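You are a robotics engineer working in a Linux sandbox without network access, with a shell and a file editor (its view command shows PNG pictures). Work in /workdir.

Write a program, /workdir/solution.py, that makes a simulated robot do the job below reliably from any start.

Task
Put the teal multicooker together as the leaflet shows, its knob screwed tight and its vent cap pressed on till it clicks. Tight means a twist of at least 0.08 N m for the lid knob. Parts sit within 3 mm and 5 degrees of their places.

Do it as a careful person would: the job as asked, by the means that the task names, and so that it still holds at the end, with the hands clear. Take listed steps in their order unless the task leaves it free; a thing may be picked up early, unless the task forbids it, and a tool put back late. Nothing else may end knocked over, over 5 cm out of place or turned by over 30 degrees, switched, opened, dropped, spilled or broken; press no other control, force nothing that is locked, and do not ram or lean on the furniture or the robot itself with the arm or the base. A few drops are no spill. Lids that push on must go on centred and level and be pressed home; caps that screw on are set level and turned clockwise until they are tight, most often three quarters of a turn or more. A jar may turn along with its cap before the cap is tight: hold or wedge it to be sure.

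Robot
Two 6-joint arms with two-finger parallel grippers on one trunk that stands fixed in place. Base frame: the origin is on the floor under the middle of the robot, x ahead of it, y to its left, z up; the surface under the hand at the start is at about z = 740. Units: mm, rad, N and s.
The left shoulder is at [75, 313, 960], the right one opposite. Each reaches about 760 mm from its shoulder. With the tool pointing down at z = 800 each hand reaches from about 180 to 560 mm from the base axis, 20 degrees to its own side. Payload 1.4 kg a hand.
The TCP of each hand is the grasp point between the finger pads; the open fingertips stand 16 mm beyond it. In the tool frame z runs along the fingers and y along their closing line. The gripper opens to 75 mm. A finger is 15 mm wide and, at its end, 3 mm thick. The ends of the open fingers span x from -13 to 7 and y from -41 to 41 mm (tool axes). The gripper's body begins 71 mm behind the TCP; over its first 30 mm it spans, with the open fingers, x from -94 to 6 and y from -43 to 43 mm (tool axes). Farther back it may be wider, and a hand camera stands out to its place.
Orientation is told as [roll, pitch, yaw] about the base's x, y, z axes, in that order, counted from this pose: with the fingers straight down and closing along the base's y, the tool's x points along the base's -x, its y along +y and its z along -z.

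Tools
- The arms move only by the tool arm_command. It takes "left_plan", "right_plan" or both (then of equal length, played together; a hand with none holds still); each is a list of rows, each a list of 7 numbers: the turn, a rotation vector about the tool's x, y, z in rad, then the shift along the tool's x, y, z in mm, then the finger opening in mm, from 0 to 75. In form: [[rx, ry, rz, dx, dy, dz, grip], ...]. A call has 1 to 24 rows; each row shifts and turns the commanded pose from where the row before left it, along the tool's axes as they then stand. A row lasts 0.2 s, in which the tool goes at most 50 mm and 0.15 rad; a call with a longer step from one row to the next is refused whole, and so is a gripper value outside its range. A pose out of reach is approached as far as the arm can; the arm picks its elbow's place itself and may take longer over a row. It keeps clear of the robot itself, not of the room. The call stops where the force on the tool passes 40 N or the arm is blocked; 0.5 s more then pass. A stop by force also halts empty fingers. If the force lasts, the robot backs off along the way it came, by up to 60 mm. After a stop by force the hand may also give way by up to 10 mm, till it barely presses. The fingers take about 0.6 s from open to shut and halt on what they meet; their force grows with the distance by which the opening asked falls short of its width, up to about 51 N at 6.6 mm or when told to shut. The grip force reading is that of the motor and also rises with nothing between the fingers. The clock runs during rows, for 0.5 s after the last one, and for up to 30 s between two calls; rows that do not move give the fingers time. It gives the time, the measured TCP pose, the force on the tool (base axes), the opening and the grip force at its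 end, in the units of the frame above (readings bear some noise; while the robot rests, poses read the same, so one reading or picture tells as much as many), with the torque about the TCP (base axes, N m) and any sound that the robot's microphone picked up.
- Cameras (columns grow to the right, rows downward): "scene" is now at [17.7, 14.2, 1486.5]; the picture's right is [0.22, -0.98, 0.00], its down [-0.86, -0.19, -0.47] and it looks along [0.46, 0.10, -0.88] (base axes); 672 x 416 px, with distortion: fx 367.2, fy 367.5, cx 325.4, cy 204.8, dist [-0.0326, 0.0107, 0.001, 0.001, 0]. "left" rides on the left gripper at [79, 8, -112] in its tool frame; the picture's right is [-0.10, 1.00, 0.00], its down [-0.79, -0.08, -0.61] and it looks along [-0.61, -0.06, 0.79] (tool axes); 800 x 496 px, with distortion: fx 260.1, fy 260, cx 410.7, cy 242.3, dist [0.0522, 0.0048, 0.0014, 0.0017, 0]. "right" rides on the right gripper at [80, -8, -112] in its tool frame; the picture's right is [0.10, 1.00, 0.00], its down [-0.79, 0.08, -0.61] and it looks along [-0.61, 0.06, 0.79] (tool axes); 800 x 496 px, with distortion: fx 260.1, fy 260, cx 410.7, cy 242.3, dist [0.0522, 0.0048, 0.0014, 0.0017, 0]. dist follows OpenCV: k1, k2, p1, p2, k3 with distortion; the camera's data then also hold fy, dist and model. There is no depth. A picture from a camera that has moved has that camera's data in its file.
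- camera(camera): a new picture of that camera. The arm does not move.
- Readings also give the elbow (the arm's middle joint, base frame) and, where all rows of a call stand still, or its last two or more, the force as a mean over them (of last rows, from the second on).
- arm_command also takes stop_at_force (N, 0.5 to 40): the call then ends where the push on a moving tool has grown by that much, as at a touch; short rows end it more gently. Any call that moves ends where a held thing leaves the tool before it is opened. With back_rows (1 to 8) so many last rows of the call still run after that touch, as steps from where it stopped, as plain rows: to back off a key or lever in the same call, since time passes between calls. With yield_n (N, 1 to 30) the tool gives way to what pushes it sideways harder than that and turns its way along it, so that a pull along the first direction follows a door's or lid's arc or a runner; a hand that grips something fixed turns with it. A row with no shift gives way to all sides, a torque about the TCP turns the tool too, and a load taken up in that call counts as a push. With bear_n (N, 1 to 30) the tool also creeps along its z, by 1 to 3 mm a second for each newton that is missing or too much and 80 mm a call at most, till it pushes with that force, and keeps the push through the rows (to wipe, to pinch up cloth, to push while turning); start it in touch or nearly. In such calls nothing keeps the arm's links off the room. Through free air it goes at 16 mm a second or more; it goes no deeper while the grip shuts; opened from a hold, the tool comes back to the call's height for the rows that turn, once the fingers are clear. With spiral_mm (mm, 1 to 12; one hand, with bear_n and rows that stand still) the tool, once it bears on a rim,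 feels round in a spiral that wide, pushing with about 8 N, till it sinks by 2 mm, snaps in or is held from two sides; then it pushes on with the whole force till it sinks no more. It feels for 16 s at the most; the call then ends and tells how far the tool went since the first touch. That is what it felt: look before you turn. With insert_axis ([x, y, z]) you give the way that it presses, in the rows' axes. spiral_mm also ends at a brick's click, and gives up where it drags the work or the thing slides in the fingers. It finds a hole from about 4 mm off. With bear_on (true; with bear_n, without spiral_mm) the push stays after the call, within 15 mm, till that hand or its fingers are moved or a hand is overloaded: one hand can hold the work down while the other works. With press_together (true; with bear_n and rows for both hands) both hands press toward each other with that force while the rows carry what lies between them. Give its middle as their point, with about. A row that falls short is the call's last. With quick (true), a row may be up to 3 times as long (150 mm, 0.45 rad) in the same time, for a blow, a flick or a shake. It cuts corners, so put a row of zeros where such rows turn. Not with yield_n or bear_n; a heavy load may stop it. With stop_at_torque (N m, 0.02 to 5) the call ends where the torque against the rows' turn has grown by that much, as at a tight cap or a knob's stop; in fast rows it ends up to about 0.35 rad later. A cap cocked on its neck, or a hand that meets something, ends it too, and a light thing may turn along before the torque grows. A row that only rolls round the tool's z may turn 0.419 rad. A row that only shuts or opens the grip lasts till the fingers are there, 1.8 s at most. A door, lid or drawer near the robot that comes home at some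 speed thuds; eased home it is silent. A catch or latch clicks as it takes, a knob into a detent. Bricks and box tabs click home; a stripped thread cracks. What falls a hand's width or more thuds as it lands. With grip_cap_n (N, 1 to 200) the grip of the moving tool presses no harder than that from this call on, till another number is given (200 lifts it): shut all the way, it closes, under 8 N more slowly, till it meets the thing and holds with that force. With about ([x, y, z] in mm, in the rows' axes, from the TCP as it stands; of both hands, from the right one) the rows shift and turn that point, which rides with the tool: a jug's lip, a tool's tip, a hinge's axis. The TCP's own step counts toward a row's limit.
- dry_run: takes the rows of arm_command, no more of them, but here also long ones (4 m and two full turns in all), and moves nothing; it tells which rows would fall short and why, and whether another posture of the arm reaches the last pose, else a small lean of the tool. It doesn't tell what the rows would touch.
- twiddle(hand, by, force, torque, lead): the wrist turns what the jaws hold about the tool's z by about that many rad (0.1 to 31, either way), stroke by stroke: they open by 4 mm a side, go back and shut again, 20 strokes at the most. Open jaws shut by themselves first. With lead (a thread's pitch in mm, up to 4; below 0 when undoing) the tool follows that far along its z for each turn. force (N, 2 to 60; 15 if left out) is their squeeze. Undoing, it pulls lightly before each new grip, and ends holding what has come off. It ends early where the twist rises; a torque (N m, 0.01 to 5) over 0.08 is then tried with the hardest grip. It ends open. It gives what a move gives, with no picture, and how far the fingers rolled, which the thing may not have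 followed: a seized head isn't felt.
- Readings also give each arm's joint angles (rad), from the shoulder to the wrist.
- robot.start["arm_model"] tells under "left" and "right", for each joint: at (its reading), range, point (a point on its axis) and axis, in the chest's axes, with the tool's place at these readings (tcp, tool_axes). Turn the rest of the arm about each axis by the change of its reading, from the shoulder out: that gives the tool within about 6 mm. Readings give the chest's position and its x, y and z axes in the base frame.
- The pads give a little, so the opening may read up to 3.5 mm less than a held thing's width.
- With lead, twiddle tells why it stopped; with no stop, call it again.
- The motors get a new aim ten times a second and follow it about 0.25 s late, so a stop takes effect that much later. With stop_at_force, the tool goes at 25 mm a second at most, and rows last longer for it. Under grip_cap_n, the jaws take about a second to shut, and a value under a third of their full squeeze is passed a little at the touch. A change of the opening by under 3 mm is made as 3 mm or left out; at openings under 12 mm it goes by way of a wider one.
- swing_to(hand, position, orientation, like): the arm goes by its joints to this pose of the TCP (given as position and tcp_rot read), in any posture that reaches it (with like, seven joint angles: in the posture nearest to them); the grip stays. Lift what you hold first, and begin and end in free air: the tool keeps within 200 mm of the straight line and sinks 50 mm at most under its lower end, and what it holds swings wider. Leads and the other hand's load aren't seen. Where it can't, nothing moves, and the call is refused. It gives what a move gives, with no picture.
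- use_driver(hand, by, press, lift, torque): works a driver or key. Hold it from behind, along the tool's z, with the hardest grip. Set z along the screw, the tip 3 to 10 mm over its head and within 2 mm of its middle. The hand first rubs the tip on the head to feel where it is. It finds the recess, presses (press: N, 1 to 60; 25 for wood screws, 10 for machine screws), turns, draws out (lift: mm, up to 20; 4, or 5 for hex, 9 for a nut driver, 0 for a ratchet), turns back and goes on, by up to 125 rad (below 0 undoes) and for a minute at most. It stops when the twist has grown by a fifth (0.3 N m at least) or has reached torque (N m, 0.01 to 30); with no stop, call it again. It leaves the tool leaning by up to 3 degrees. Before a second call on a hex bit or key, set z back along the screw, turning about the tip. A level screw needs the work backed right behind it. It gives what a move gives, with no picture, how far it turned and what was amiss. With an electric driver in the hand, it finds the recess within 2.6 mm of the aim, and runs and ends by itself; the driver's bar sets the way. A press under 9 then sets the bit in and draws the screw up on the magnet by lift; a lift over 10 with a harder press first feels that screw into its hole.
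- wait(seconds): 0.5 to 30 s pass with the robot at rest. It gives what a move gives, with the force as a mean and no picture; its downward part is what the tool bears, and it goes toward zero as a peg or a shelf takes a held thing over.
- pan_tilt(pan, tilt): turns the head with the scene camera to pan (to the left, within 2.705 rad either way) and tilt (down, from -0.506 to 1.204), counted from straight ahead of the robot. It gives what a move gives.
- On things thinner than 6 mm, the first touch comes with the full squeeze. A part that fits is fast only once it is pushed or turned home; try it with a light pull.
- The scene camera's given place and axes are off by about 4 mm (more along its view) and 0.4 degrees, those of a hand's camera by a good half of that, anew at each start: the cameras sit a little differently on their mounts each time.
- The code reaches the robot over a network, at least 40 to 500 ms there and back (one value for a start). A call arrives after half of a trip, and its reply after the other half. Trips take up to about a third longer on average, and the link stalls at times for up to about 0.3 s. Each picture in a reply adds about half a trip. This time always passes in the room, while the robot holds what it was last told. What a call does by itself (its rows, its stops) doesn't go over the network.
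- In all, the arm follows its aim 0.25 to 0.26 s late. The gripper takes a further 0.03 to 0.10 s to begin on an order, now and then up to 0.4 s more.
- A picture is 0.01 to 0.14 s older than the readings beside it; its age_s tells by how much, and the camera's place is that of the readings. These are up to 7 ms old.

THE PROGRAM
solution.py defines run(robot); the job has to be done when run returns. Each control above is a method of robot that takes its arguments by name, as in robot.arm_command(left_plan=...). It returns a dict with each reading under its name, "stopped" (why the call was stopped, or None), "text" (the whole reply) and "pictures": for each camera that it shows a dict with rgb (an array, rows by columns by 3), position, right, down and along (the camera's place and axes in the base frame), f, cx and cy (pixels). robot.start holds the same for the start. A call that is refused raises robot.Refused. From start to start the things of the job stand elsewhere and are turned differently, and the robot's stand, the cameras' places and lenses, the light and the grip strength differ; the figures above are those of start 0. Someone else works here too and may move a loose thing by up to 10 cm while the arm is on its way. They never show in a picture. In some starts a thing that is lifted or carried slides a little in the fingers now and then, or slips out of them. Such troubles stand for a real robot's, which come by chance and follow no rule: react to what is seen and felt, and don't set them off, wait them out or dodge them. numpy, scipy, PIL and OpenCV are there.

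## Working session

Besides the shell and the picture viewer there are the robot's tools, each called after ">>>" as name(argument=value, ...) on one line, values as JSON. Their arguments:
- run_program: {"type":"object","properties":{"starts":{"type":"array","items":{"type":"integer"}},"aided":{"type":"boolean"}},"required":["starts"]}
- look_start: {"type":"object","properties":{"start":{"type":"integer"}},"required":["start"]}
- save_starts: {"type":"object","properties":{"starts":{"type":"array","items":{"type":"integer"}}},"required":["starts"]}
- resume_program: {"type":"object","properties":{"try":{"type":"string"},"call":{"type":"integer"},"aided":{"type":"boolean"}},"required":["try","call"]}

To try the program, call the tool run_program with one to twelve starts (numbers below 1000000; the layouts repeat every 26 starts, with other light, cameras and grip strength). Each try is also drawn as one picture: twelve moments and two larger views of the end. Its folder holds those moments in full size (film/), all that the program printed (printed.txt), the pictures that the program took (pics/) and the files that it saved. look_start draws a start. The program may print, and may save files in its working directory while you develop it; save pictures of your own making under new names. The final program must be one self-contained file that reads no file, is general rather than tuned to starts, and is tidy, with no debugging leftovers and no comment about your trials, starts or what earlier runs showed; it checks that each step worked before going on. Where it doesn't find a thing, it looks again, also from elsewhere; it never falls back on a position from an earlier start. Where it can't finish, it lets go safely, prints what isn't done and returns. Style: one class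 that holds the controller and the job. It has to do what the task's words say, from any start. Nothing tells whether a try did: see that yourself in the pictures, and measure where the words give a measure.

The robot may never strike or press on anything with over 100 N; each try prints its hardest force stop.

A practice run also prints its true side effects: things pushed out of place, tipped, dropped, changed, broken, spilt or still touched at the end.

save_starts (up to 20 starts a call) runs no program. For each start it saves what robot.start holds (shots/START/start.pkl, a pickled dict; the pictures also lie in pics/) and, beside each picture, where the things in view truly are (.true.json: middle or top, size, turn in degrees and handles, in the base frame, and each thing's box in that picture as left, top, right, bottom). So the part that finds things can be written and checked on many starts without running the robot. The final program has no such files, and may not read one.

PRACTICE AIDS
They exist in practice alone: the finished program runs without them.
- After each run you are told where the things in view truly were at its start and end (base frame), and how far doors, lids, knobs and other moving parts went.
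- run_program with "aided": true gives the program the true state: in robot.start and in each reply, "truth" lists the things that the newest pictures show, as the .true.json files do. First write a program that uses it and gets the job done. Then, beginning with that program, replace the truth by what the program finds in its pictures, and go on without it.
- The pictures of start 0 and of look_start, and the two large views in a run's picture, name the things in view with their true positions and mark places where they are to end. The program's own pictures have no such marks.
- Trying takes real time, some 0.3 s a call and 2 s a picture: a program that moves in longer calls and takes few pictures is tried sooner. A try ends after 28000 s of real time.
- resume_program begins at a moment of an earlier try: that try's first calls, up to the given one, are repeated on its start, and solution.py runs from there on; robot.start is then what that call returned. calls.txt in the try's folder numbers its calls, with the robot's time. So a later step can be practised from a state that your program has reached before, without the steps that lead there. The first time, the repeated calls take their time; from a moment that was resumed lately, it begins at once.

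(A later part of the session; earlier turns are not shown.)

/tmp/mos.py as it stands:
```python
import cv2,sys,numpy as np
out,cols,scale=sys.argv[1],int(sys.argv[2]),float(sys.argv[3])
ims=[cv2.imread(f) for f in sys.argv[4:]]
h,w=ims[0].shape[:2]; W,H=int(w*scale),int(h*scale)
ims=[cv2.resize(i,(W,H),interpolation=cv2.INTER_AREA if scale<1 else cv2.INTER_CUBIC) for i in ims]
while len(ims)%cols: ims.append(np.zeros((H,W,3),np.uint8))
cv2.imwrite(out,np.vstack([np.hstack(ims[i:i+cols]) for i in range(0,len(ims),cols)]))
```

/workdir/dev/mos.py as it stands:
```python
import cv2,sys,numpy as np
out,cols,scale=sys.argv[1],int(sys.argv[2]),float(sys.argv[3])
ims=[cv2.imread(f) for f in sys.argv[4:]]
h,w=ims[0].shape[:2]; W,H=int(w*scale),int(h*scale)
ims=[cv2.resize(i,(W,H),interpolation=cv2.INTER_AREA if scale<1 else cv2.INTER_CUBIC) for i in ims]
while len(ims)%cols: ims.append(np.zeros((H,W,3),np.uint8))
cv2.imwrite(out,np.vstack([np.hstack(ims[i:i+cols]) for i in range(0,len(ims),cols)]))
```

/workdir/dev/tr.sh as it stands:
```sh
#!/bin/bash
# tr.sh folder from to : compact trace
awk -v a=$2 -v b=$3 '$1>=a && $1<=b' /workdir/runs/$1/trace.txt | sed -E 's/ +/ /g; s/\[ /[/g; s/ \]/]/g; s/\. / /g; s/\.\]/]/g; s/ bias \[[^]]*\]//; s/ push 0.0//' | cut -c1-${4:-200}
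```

```bash
cd /workdir; for s in 3 5; do dev/tr.sh 015_start$s 0 600 170 | grep -E 'TAKE|STAND|INSERT|TEXT|PRESS|TURNED|AFTER' | sed 's/TEXT None//; s/tilt 0.. yaw 0.0//g' | cut -c1-150; done
```

```text
 4 TAKE cooker left cost 17.6 heading 285 kind 0 tilt 16 spot [445 60] yaw 60 t 16
 9 TAKE cooker left cost 17.3 heading 285 kind 0 tilt 16 spot [445 60] yaw 45 t 31
 23 STAND cooker
 34 TAKE pot left cost 4.4 heading 30 kind 1 tilt 16 spot None yaw 285 t 37
 46 INSERT pot
 64 TAKE rack right cost 4.5 heading 15 kind 0 tilt 32 spot None yaw 345 t 46
 78 INSERT rack
 97 TAKE basket left cost 5.4 heading 30 kind 1 tilt 24 spot None yaw 270 t 54
112 INSERT basket
132 TAKE lid right cost 3.7 heading 0 kind 0 tilt 32 spot None yaw 0 t 61
136 TAKE lid right cost 13.7 heading 270 kind 0 tilt 8 spot [490 -175] yaw 45 t 64
148 STAND lid
161 TAKE lid right cost 3.5 heading 345 kind 0 tilt 32 spot None yaw 0 t 67
173 INSERT lid
191 TAKE cap right cost 5.8 heading 345 kind 0 tilt 40 spot None yaw 15 t 74
203 INSERT cap
223 TAKE knob right cost 3.5 heading 0 kind 0 tilt 32 spot None yaw 0 t 79
234 INSERT knob
246 TURNED 6 lag [-0.9 2.6 -9.8 8.4 -5.9 7.8] [0.03, -0.06, 0.1] off [-1.5 1.7 4.7] 
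251 AFTER off [-0.3 0.6 3.7] tilt 5.4 yaw 0.0 off [3.7 3.2 -6.4] tilt 6.1 yaw 0.2 true [926.0, 961.0] [881.0, 946.0] -36.0 45.0
260 TURNED 10 lag [-1.3 2.5 -4.2 6.3 3.6 -0.3] [-0.09, -0.19, 0.02] off [0.9 0.3 4.1] 
265 AFTER off [-0.3 1.6 3.8] tilt 1.5 yaw 0.0 off [-0.3 4.9 -6.5] tilt 6.1 yaw -2.1 true [926.0, 960.0] [882.0, 945.0] -127.0 44.0
274 TURNED 10 lag [3.2 3.5 -6.9 4.7 14.1 -1.5] [-0.03, -0.27, 0.08] off [0.3 3.7 2.8] 
279 AFTER off [-0.3 2.1 4.3] tilt 1.3 yaw 0.0 off [-2 6.3 -7.1] tilt 4.1 yaw -4.6 true [926.0, 959.0] [885.0, 941.0] 144.0 42.0
290 TURNED 10 lag [-2 6.1 -27.1 9.1 16.8 4.1] [0.07, -0.03, 0.05] off [-2.4 4.6 -1.8] tilt 1.2 yaw 0.0
295 AFTER off [0 0.1 3.1]  off [-6.1 11.9 -10.5] tilt 0.5 yaw -7.0 true [923.0, 953.0] [886.0, 932.0] 53.0 40.0
305 TURNED 10 lag [-0.6 3.6 -11.4 14.1 1.9 -12.4] [0.04, 0.26, 0.14] off [0.6 -0.4 1.3] 
310 AFTER off [0 -0.3 2.3]  off [-6.7 11.5 -10.8] tilt 0.3 yaw -6.4 true [923.0, 953.0] [886.0, 932.0] -37.0 40.0
318 TURNED 10 lag [-2.8 -0.4 -5 7.4 4.4 -13.6] [-0.1, 0.18, 0.02] off [-0 -0.8 0.7] 
323 AFTER off [-0 -0.6 1.9]  off [-7.3 11.3 -10.9] tilt 0.3 yaw -6.7 true [923.0, 953.0] [886.0, 932.0] -126.0 40.0
333 TURNED 10 lag [1.1 8.9 -21.2 20.5 4.4 -16.3] [-0.09, 0.15, 0.08] off [-0.6 0.9 0.6] 
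338 AFTER off [-0 0.5 2.5]  off [-7.2 11.7 -11] tilt 0.2 yaw -7.6 true [923.0, 953.0] [886.0, 932.0] 145.0 39.0
349 TURNED 10 lag [-3.2 -2 -2.4 4.7 6.2 -14.9] [-0.14, 0.16, 0.02] off [-0.4 -0.7 0.5] 
354 AFTER off [0.1 -0.8 1.2]  off [-7.6 11.4 -11] tilt 0.2 yaw -8.0 true [922.0, 952.0] [886.0, 932.0] 56.0 39.0
364 TURNED 10 lag [-5.2 0.7 -6.3 10.2 9.8 -15.7] [0.03, 0.32, -0.05] off [-0.5 -1 0.5] 
369 AFTER off [-0.1 -0.1 1.5]  off [-8.1 11.5 -10.9] tilt 0.3 yaw -7.9 true [922.0, 952.0] [886.0, 932.0] -34.0 39.0
378 TURNED 10 lag [-0.9 -3.4 -1.2 5.6 3.2 -16.5] [-0.17, 0.12, 0.06] off [0.3 -0.5 0.1] 
383 AFTER off [-0 -0.4 1.1]  off [-8.4 11.4 -11] tilt 0.2 yaw -8.1 true [922.0, 952.0] [886.0, 932.0] -122.0 39.0
392 TURNED 10 lag [-5.1 -0.9 -5.5 11.9 9.3 -20.9] [-0.12, 0.16, 0.07] off [-0 -1.7 -0.4] 
397 AFTER off [0.1 -0.5 0.6]  off [-8.6 10.5 -11] tilt 0.3 yaw -8.4 true [922.0, 952.0] [886.0, 932.0] 149.0 38.0
408 TURNED 10 lag [2.1 -2 -3.7 2.1 2.5 -7.7] [0.0, 0.22, 0.06] off [0.1 1.3 -0.5] 
413 AFTER off [-0.1 0.3 1.1]  off [-8.5 10.4 -11] tilt 0.2 yaw -8.9 true [921.0, 951.0] [886.0, 932.0] 60.0 38.0
422 TURNED 10 lag [-5.8 3.6 -13.4 16 10.5 -15.5] [-0.13, 0.19, 0.04] off [-0.1 -1.1 -1.2] 
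427 AFTER off [0.1 -0.4 0.3]  off [-8.4 10.2 -11] tilt 0.2 yaw -9.4 true [921.0, 951.0] [886.0, 932.0] -29.0 38.0
436 TURNED 10 lag [0.4 9.4 -21.5 18.5 1 -13.6] [-0.01, 0.28, 0.04] off [-0.5 0.5 -1] 
441 AFTER off [0 0.1 0.4]  off [-8.5 10.5 -11] tilt 0.2 yaw -9.6 true [921.0, 951.0] [886.0, 932.0] -119.0 38.0
441 TAKE cup right cost 5.1 heading 0 kind 0 tilt 40 spot None yaw 0 t 155
458 INSERT cup
482 TAKE paddle left cost 4.0 heading 270 kind 0 tilt 24 spot None yaw 0 t 164
498 INSERT paddle
 4 TAKE cooker right cost 17.3 heading 195 kind 0 tilt 16 spot [330 0] yaw 225 t 21
 9 TAKE cooker left cost 17.3 heading 210 kind 1 tilt 16 spot [330 0] yaw 60 t 42
 22 STAND cooker
 34 TAKE pot left cost 4.2 heading 0 kind 1 tilt 16 spot None yaw 255 t 50
 45 INSERT pot
 65 TAKE rack right cost 3.2 heading 0 kind 0 tilt 16 spot None yaw 345 t 58
 78 INSERT rack
 98 TAKE basket left cost 3.4 heading 330 kind 0 tilt 16 spot None yaw 270 t 65
111 INSERT basket
129 TAKE lid right cost 3.3 heading 345 kind 0 tilt 16 spot None yaw 0 t 73
133 TAKE lid right cost 3.2 heading 15 kind 0 tilt 16 spot None yaw 0 t 74
144 INSERT lid
160 TAKE cap right cost 4.7 heading 345 kind 0 tilt 24 spot None yaw 0 t 79
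174 INSERT cap
198  ['heard: snap']
203 TAKE knob right cost 3.5 heading 345 kind 0 tilt 16 spot None yaw 0 t 84
217 INSERT knob
233 TURNED 10 lag [2.1 3.2 -6.8 2.5 1.2 13.6] [-0.01, -0.06, 0.04] off [0.4 -1.3 2.5] 
238 AFTER off [0.6 -0.5 2.6]  off [-0.6 -0.2 -0.9] tilt 0.2 yaw 0.5 true [924.0, 954.0] [886.0, 932.0] 23.0 61.0
249 TURNED 10 lag [1.9 1.2 -4.9 8.6 -4.6 7.9] [-0.08, 0.15, 0.02] off [0.9 0.6 2.4] 
254 AFTER off [0.3 -0 3]  off [-0.2 -0.3 -0.8] tilt 0.2 yaw -0.2 true [924.0, 954.0] [886.0, 932.0] -67.0 60.0
262 TURNED 10 lag [0.9 4.4 -9.4 11 -2.7 12.9] [-0.31, 0.17, 0.11] off [0.7 -0.2 2.5] 
267 AFTER off [0.1 0 3]  off [0.3 -0.5 -0.7] tilt 0.2 yaw -0.8 true [923.0, 953.0] [886.0, 932.0] -156.0 59.0
277 TURNED 10 lag [4.7 5.9 -10.4 15.1 -4.8 12.1] [-0.31, 0.07, 0.03] off [2 -0.1 2.4] 
282 AFTER off [1 0.3 2]  off [1 -0.9 -0.5] tilt 0.2 yaw -1.5 true [923.0, 953.0] [886.0, 932.0] 115.0 59.0
290 TURNED 10 lag [1.5 -2.5 1 3.2 -1.8 10.3] [0.05, -0.02, 0.04] off [1.2 0.1 2.1] 
295 AFTER off [0.2 0.1 2.5]  off [1.3 -0.5 -0.8] tilt 0.1 yaw -2.1 true [923.0, 953.0] [886.0, 932.0] 25.0 58.0
303 TURNED 10 lag [3.5 2.5 -6.7 9.7 -6.2 12] [-0.18, -0.1, 0.06] off [0.8 -0.1 1.7] 
308 AFTER off [0.5 0 1.9]  off [1.1 -1 -0.7] tilt 0.1 yaw -2.4 true [923.0, 953.0] [886.0, 932.0] -64.0 58.0
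316 TURNED 10 lag [1.7 -0.3 -2.8 7.3 -3.4 13.1] [-0.26, -0.01, 0.04] off [1.2 0.4 1.4] 
321 AFTER off [0.6 0.1 1.6]  off [1.5 -1.1 -0.5] tilt 0.1 yaw -2.5 true [922.0, 952.0] [886.0, 932.0] -153.0 58.0
331 TURNED 10 lag [3.7 2.6 -6.6 8.7 -6.3 12.3] [-0.19, -0.04, 0.03] off [0.8 -0.2 1.3] 
336 AFTER off [0.1 -0 1.7]  off [1.6 -1.4 -0.3] tilt 0.1 yaw -2.9 true [922.0, 952.0] [886.0, 932.0] 118.0 57.0
344 TURNED 10 lag [3.5 -1.5 -0.8 2.9 -5.3 12.8] [-0.25, -0.07, 0.05] off [1 -0.7 1.1] 
349 AFTER off [0.3 0 1.2]  off [1.7 -1.1 -0.4] tilt 0.1 yaw -3.1 true [922.0, 952.0] [886.0, 932.0] 29.0 57.0
359 TURNED 10 lag [0.1 1 -7.1 3.3 -6.3 13] [-0.07, -0.07, 0.02] off [-1.2 -1 0.2] 
364 AFTER off [-0.2 -0.1 1.5]  off [0.9 -1.6 -0.3] tilt 0.1 yaw -3.1 true [922.0, 952.0] [886.0, 932.0] -60.0 57.0
373 TURNED 10 lag [2.1 1.2 -3.2 0.8 -4.5 4.6] [0.01, -0.2, 0.09] off [-0.4 -0.8 1.1] 
378 AFTER off [-0.3 -0.1 1.4]  off [0.6 -1.8 -0.2] tilt 0.1 yaw -3.5 true [921.0, 951.0] [886.0, 932.0] -150.0 57.0
387 TURNED 10 lag [-0.6 3.6 -8.8 10.5 -0.7 8.9] [-0.3, 0.05, 0.1] off [0.3 0.1 0.4] 
392 AFTER off [0 0.2 0.8]  off [0.8 -2 -0.2] tilt 0.1 yaw -3.4 true [921.0, 951.0] [886.0, 932.0] 121.0 57.0
401 TURNED 10 lag [2.4 1.8 -3.9 4.6 -3.6 11.8] [-0.26, 0.07, 0.08] off [0.6 -0.2 0.3] 
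406 AFTER off [0.2 0.1 0.5]  off [0.9 -2 -0.1] tilt 0.2 yaw -3.5 true [921.0, 951.0] [886.0, 932.0] 32.0 57.0
414 TURNED 10 lag [-0.6 3.6 -10.3 9.3 -2.3 9] [-0.22, -0.05, 0.06] off [-0.3 -0.4 -0.4] 
419 AFTER off [-0.1 -0.1 0.6]  off [1.1 -1.7 -0] tilt 0.1 yaw -3.6 true [921.0, 951.0] [886.0, 932.0] -57.0 57.0
419 TAKE cup right cost 6.3 heading 0 kind 0 tilt 40 spot None yaw 0 t 159
431 INSERT cup
439 TEXT stopped in row 16 (right hand): the force on the tool passed its limit at 40 N (the readings are from after the stop); the commanded pose is 
440 TEXT stopped in row 13 (right hand): the arm was blocked; the commanded pose is now the measured one ['stopped in row 13 (right hand): the arm was
441 TEXT stopped in row 12 (right hand): the arm was blocked; the commanded pose is now the measured one ['stopped in row 12 (right hand): the arm was
487 TAKE paddle left cost 3.4 heading 270 kind 0 tilt 16 spot None yaw 0 t 166
491 TAKE paddle left cost 4.0 heading 90 kind 0 tilt 16 spot None yaw 180 t 168
506 INSERT paddle
```

View /workdir/runs/015_start5/film.png

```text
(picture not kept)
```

```bash
cd /workdir && cat > dev/ts.sh <<'EOF'
#!/bin/bash
# ts.sh folder from to width: trace without the shares of other parts
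/workdir/dev/tr.sh $1 $2 $3 999 | python3 -c "
import sys,re
for l in sys.stdin:
    l=l.rstrip()
    if ' look ' in l:
        w=[x[:3] for x in re.findall(r'\| (\w+)',l)]
        l=re.sub(r'\b([a-z]{3})(\d\.\d\d) ?',lambda m:m.group(0) if m.group(1) in w else '',l)
        l=re.sub(r'\| (\w+) \[[^]]*\]',r'|\1',l).replace('look ','')
    l=l.replace(' yaw 0.0','').replace('slide ','').replace('ttilt','tt').replace('tilt','t').replace('inhand','ih')
    print(l[:${4:-200}])"
EOF
chmod +x dev/ts.sh; dev/ts.sh 015_start3 458 482 220; echo; dev/ts.sh 015_start5 437 450 200;  dev/ts.sh 015_start5 478 487 200
```

```text
458 right cup0.88 |cup ih [26.3 -0.3 41.2] [0.8 -0 0.1] ERR [0.2 6.4 0.9] tt 1 dyaw -1
458 INSERT cup
459 travel right [69.2 24.2 213.4 9.3 164 -7.6]
460 right coo0.66 cup0.87 |cup off [-1.8 4.2 51.1] t 0.5 yaw -0.1 ih [26.4 -0.2 41] [0.8 0.1 0.1] ERR [1.1 5.2 0.4] tt 1 dyaw -1 |cooker ERR [0 5.3 2.6] tt 0 dyaw 0
461 r miss [1.4 1.5 4.2] off [1.4 1.5 39.2] t 0.1 yaw -0.2
462 r miss [0.6 0.7 1.4] off [0.6 0.7 36.4] t 0.1 yaw -0.3
463 right coo0.72 cup0.74 |cup off [0.6 0.8 36.6] t 0.2 yaw -0.3 ih [26.7 -0.1 40.9] [0.7 0.4 0.2] ERR [0.9 5.7 0.9] tt 1 dyaw -1 |cooker ERR [0.1 5.2 2.6] tt 0 dyaw 0
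464 r miss [-0 0.6 -0.4] off [-0 0.6 33.2] t 0.2 yaw -0.3
465 r miss [-0 -1.1 0.6] off [-0 -1.1 31.2] t 0.2 yaw -0.3
466 r miss [1.1 -0.3 0.1] off [1.1 -0.3 30.1] t 0.3 yaw 0.1
467 r miss [-0.1 -0.2 -1.3] off [-0.1 -0.2 28.2] t 0.1 yaw 0.1
468 r miss [1 1.3 6.2] off [1 1.3 26.2] t 0.3 yaw 0.2
469 r miss [1.1 0.6 5.8] push -2.0 off [1.1 0.6 25.8] t 0.4 yaw 0.1
470 right coo0.78 cup0.91 |cup off [1.4 0.2 26] t 0.2 yaw -0.0 ih [26.9 -0.1 40.8] [0.7 0.6 0] ERR [0.5 6 0.2] tt 2 dyaw -1 |cooker ERR [-0.1 5.2 2.6] tt 0 dyaw 0
471 r miss [-0.8 -1.2 -4.5] off [-0.8 -1.2 30.5] t 0.2 yaw 0.1
472 r miss [-1.5 -0.4 -2.8] off [-1.5 -0.4 32.2] t 0.4 yaw 0.2
473 right coo0.66 cup0.83 |cup off [-7.8 -8.3 30.5] t 13.3 yaw 0.7 ih [35.7 -0.1 35.8] [-0 13.6 -0.2] ERR [-2.5 3.8 -1] tt 1 dyaw 0 |cooker ERR [-0.2 5.3 2.6] tt 0 dyaw 0
474 r miss [0.3 -0.6 0] off [0.3 -0.6 30] t 0.2 yaw 0.3
475 r miss [-0 -0.3 0.3] off [-0 -0.3 29.8] t 0.2 yaw 0.2
476 r miss [-1.2 -1.1 2.1] off [-1.2 -1.1 22.1] t 0.3 yaw -0.1
477 right coo0.65 cup0.85 |cup off [-0.2 0.1 21.1] t 0.3 yaw -0.2 ih [35.5 -0.3 35.8] [0.2 13.5 -0.1] ERR [-1.5 2.6 -2.7] tt 14 dyaw 0 |cooker ERR [-0.4 3.7 2.7] tt 0 dyaw 0
478 r miss [0.8 -0.5 14.2] off [1.2 0.9 20.2] t 1.0 yaw -0.1
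478 LETGO
479 r miss [-0.9 0.8 1.1] off [0.3 1.8 21.3] t 1.0
480 fingers 41.9 42.2
482 right cup0.25 |cup off [2.4 2.2 22.5] t 1.5 yaw -0.1 ERR [6.4 11.4 10.8] tt 53 dyaw 0
482 TAKE paddle left cost 4.0 heading 270 kind 0 t 24 spot None yaw 0 t 164

437 r miss [55.7 57.8 86.1]
438 r miss [58.9 59.3 85.4]
439 TEXT stopped in row 16 (right hand): the force on the tool passed its limit at 40 N (the readings are from after the stop); the commanded pose is now the measured one ['stopped in row 16 (right ha
439 r miss [67.2 74.8 100.4] STOPPED
440 TEXT stopped in row 13 (right hand): the arm was blocked; the commanded pose is now the measured one ['stopped in row 13 (right hand): the arm was blocked; the commanded pose is now the measured o
440 r miss [66.6 68.4 103.5] STOPPED
441 TEXT stopped in row 12 (right hand): the arm was blocked; the commanded pose is now the measured one ['stopped in row 12 (right hand): the arm was blocked; the commanded pose is now the measured o
441 r miss [66.3 69.7 106.4] STOPPED
442 right coo0.79 cup0.20 |cup ih [27.2 -0.1 41.5] [1.1 0.3 0.3] ERR [7.6 13.2 0.3] tt 6 dyaw 0 |cooker ERR [1.7 2.9 2.4] tt 0 dyaw -0
444 r miss [-7.6 -10.8 -12.3] off [-7.6 -10.8 121.5] t 4.1 yaw -1.0
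445 r miss [-2.6 -4.7 -3.9] off [-2.6 -4.7 127] t 2.2 yaw -0.5
446 r miss [-0.4 -1.3 -0.8] off [-0.4 -1.3 127.1] t 0.5 yaw -0.2
447 r miss [-1.3 0.7 2.3] off [-1.3 0.7 127.2] t 0.2 yaw 0.4
448 r miss [-1.1 -0.3 -0.4] off [-1.1 -0.3 121.4] t 0.1
449 r miss [0.7 -0.3 0.8] off [0.7 -0.3 119.7] t 0.2 yaw -0.2
450 r miss [-0.9 0.1 -0.1] off [-0.9 0.1 115.8] t 0.1 yaw 0.1
478 r miss [1.1 -0.8 0.5] off [1.1 -0.8 32.4] t 0.2 yaw -0.3
479 r miss [-0.8 -0.2 -0] off [-0.8 -0.2 30] t 0.3 yaw -0.1
480 r miss [-0.1 -0.4 -1.1] off [-0.1 -0.4 28.4] t 0.2 yaw -0.1
481 r miss [0.8 -0.1 1] off [0.8 -0.1 21] t 0.2 yaw 0.1
482 right coo0.68 cup0.05 |cup off [0.9 -0.3 20.9] t 0.3 yaw 0.2 ih [27.2 -0.1 41.5] [1.1 0.3 0.3] ERR [5.8 11 -4.4] tt 24 dyaw -1 |cooker ERR [1.7 2.9 2.4] tt 0 dyaw -0
483 r miss [5.9 8.5 11.3] off [5.9 8.5 17.2] t 2.4 yaw 0.7
483 LETGO
484 r miss [-0.8 1.7 0.7] off [5.1 10.2 17.9] t 2.8 yaw 1.1
485 fingers 42.1 42.0
487 right cup0.23 |cup off [5.4 9.7 17.6] t 2.8 yaw 1.0 ERR [4.6 11.8 -3.8] tt 21 dyaw -1
487 TAKE paddle left cost 3.4 heading 270 kind 0 t 16 spot None yaw 0 t 166
```

```bash
cd /workdir && ls runs/015_start3/o4[67]* runs/015_start5/o4[3-8]* | xargs -n1 basename | tr '\n' ' '; python3 dev/mos.py v.png 2 0.5 runs/015_start3/o006.jpg runs/015_start3/o008.jpg $(ls runs/015_start3/o46*.jpg | head -1) $(ls runs/015_start3/o47*.jpg | tail -1) $(ls runs/015_start5/o44*.jpg | head -1) $(ls runs/015_start5/o48*.jpg | head -1)
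```

```text
o460.jpg o463.jpg o470.jpg o473.jpg o477.jpg o431.jpg o435.jpg o442.jpg o482.jpg o487.jpg [ WARN:0@0.031] global loadsave.cpp:275 findDecoder imread_('runs/015_start3/o008.jpg'): can't open/read file: check file path/integrity
Traceback (most recent call last):
  File "/workdir/dev/mos.py", line 5, in <module>
    ims=[cv2.resize(i,(W,H),interpolation=cv2.INTER_AREA if scale<1 else cv2.INTER_CUBIC) for i in ims]
         ~~~~~~~~~~^^^^^^^^^^^^^^^^^^^^^^^^^^^^^^^^^^^^^^^^^^^^^^^^^^^^^^^^^^^^^^^^^^^^^^
cv2.error: OpenCV(4.12.0) /io/opencv/modules/imgproc/src/resize.cpp:4208: error: (-215:Assertion failed) !ssize.empty() in function 'resize'
```

View /workdir/v.png

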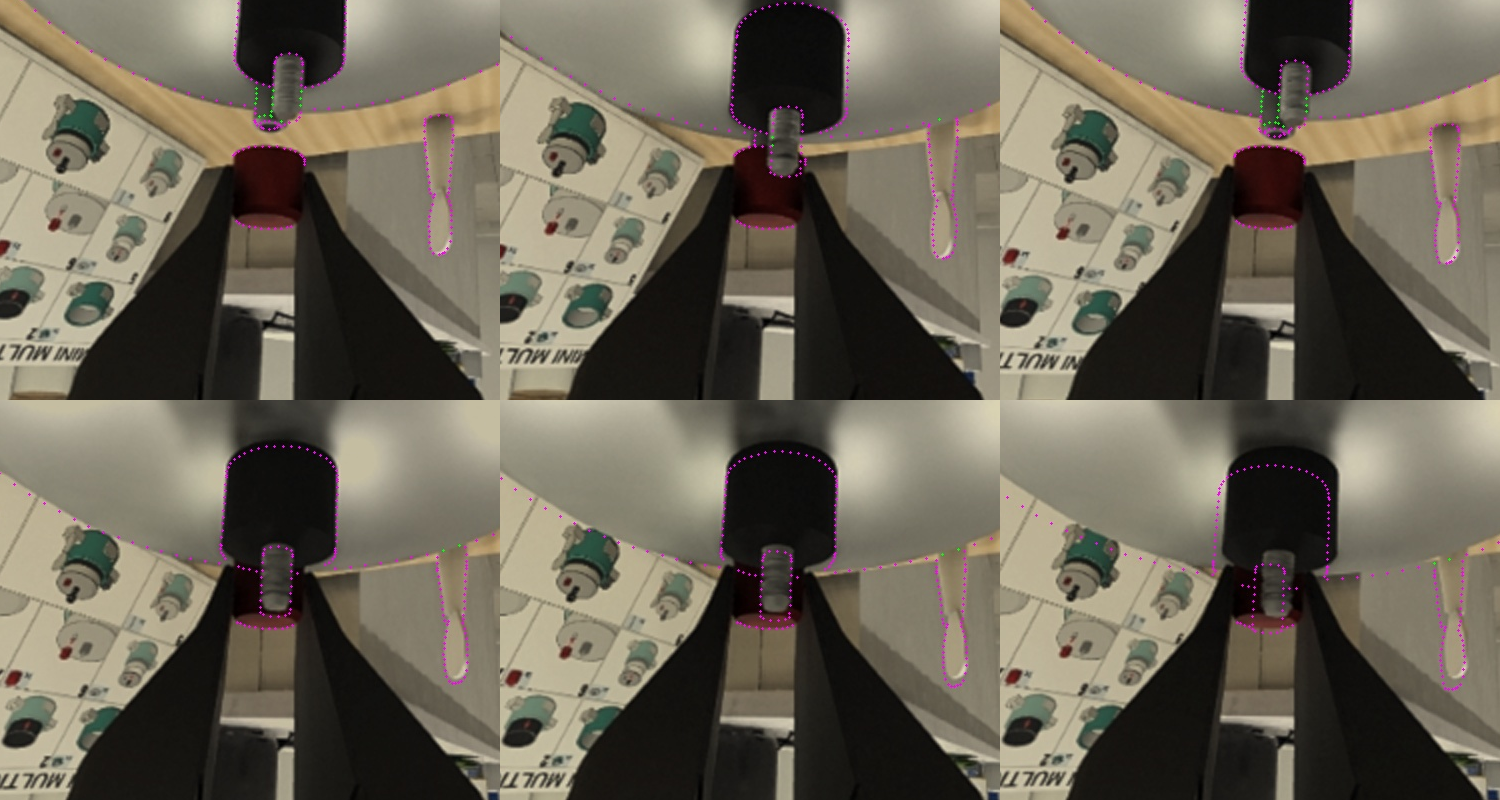

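```bash
cd /workdir && dev/ts.sh 015_start5 427 437 200; dev/ts.sh 015_start3 4 9 200; python3 dev/mos.py v.png 2 0.5 $(ls runs/015_start3/o00*.jpg | sed -n 2p) runs/015_start3/o460.jpg runs/015_start3/o473.jpg runs/015_start3/o477.jpg runs/015_start5/o435.jpg runs/015_start5/o442.jpg
```

```text
427 fingers 0 29.1
428 right cup0.82 |cup ih [27.4 -0.2 41.4] [0.8 0.1 -0.1] ERR [2.7 2.9 0.2] tt 0 dyaw -1
429 r miss [-2.6 -6.1 -14.7]
430 r miss [-0.3 0 -2]
431 right cup0.87 |cup ih [27.2 -0.3 41.6] [1.2 -0 -0] ERR [3.7 4.4 1.7] tt 0 dyaw -1
431 INSERT cup
434 travel right [61.5 -17.3 256 10.5 188.3 -34.7]
435 right coo0.23 cup0.84 |cup ih [27.2 -0.1 41.4] [1.1 0.3 0.3] ERR [1.2 4.5 -5.6] tt 17 dyaw -0 |cooker ERR [1.8 3 2.3] tt 0 dyaw -0
436 r miss [53.2 56.9 87]
437 r miss [55.7 57.8 86.1]
 4 scene
 4 TAKE cooker left cost 17.6 heading 285 kind 0 t 16 spot [445 60] yaw 60 t 16
 5 travel left [58.1 77.9 107 110.5 180.9 -83.1]
 6 left coo0.48 |cooker ERR [1.5 3.9 2.5] tt 0 dyaw -0
 9 scene 
 9 TAKE cooker left cost 17.3 heading 285 kind 0 t 16 spot [445 60] yaw 45 t 31
```

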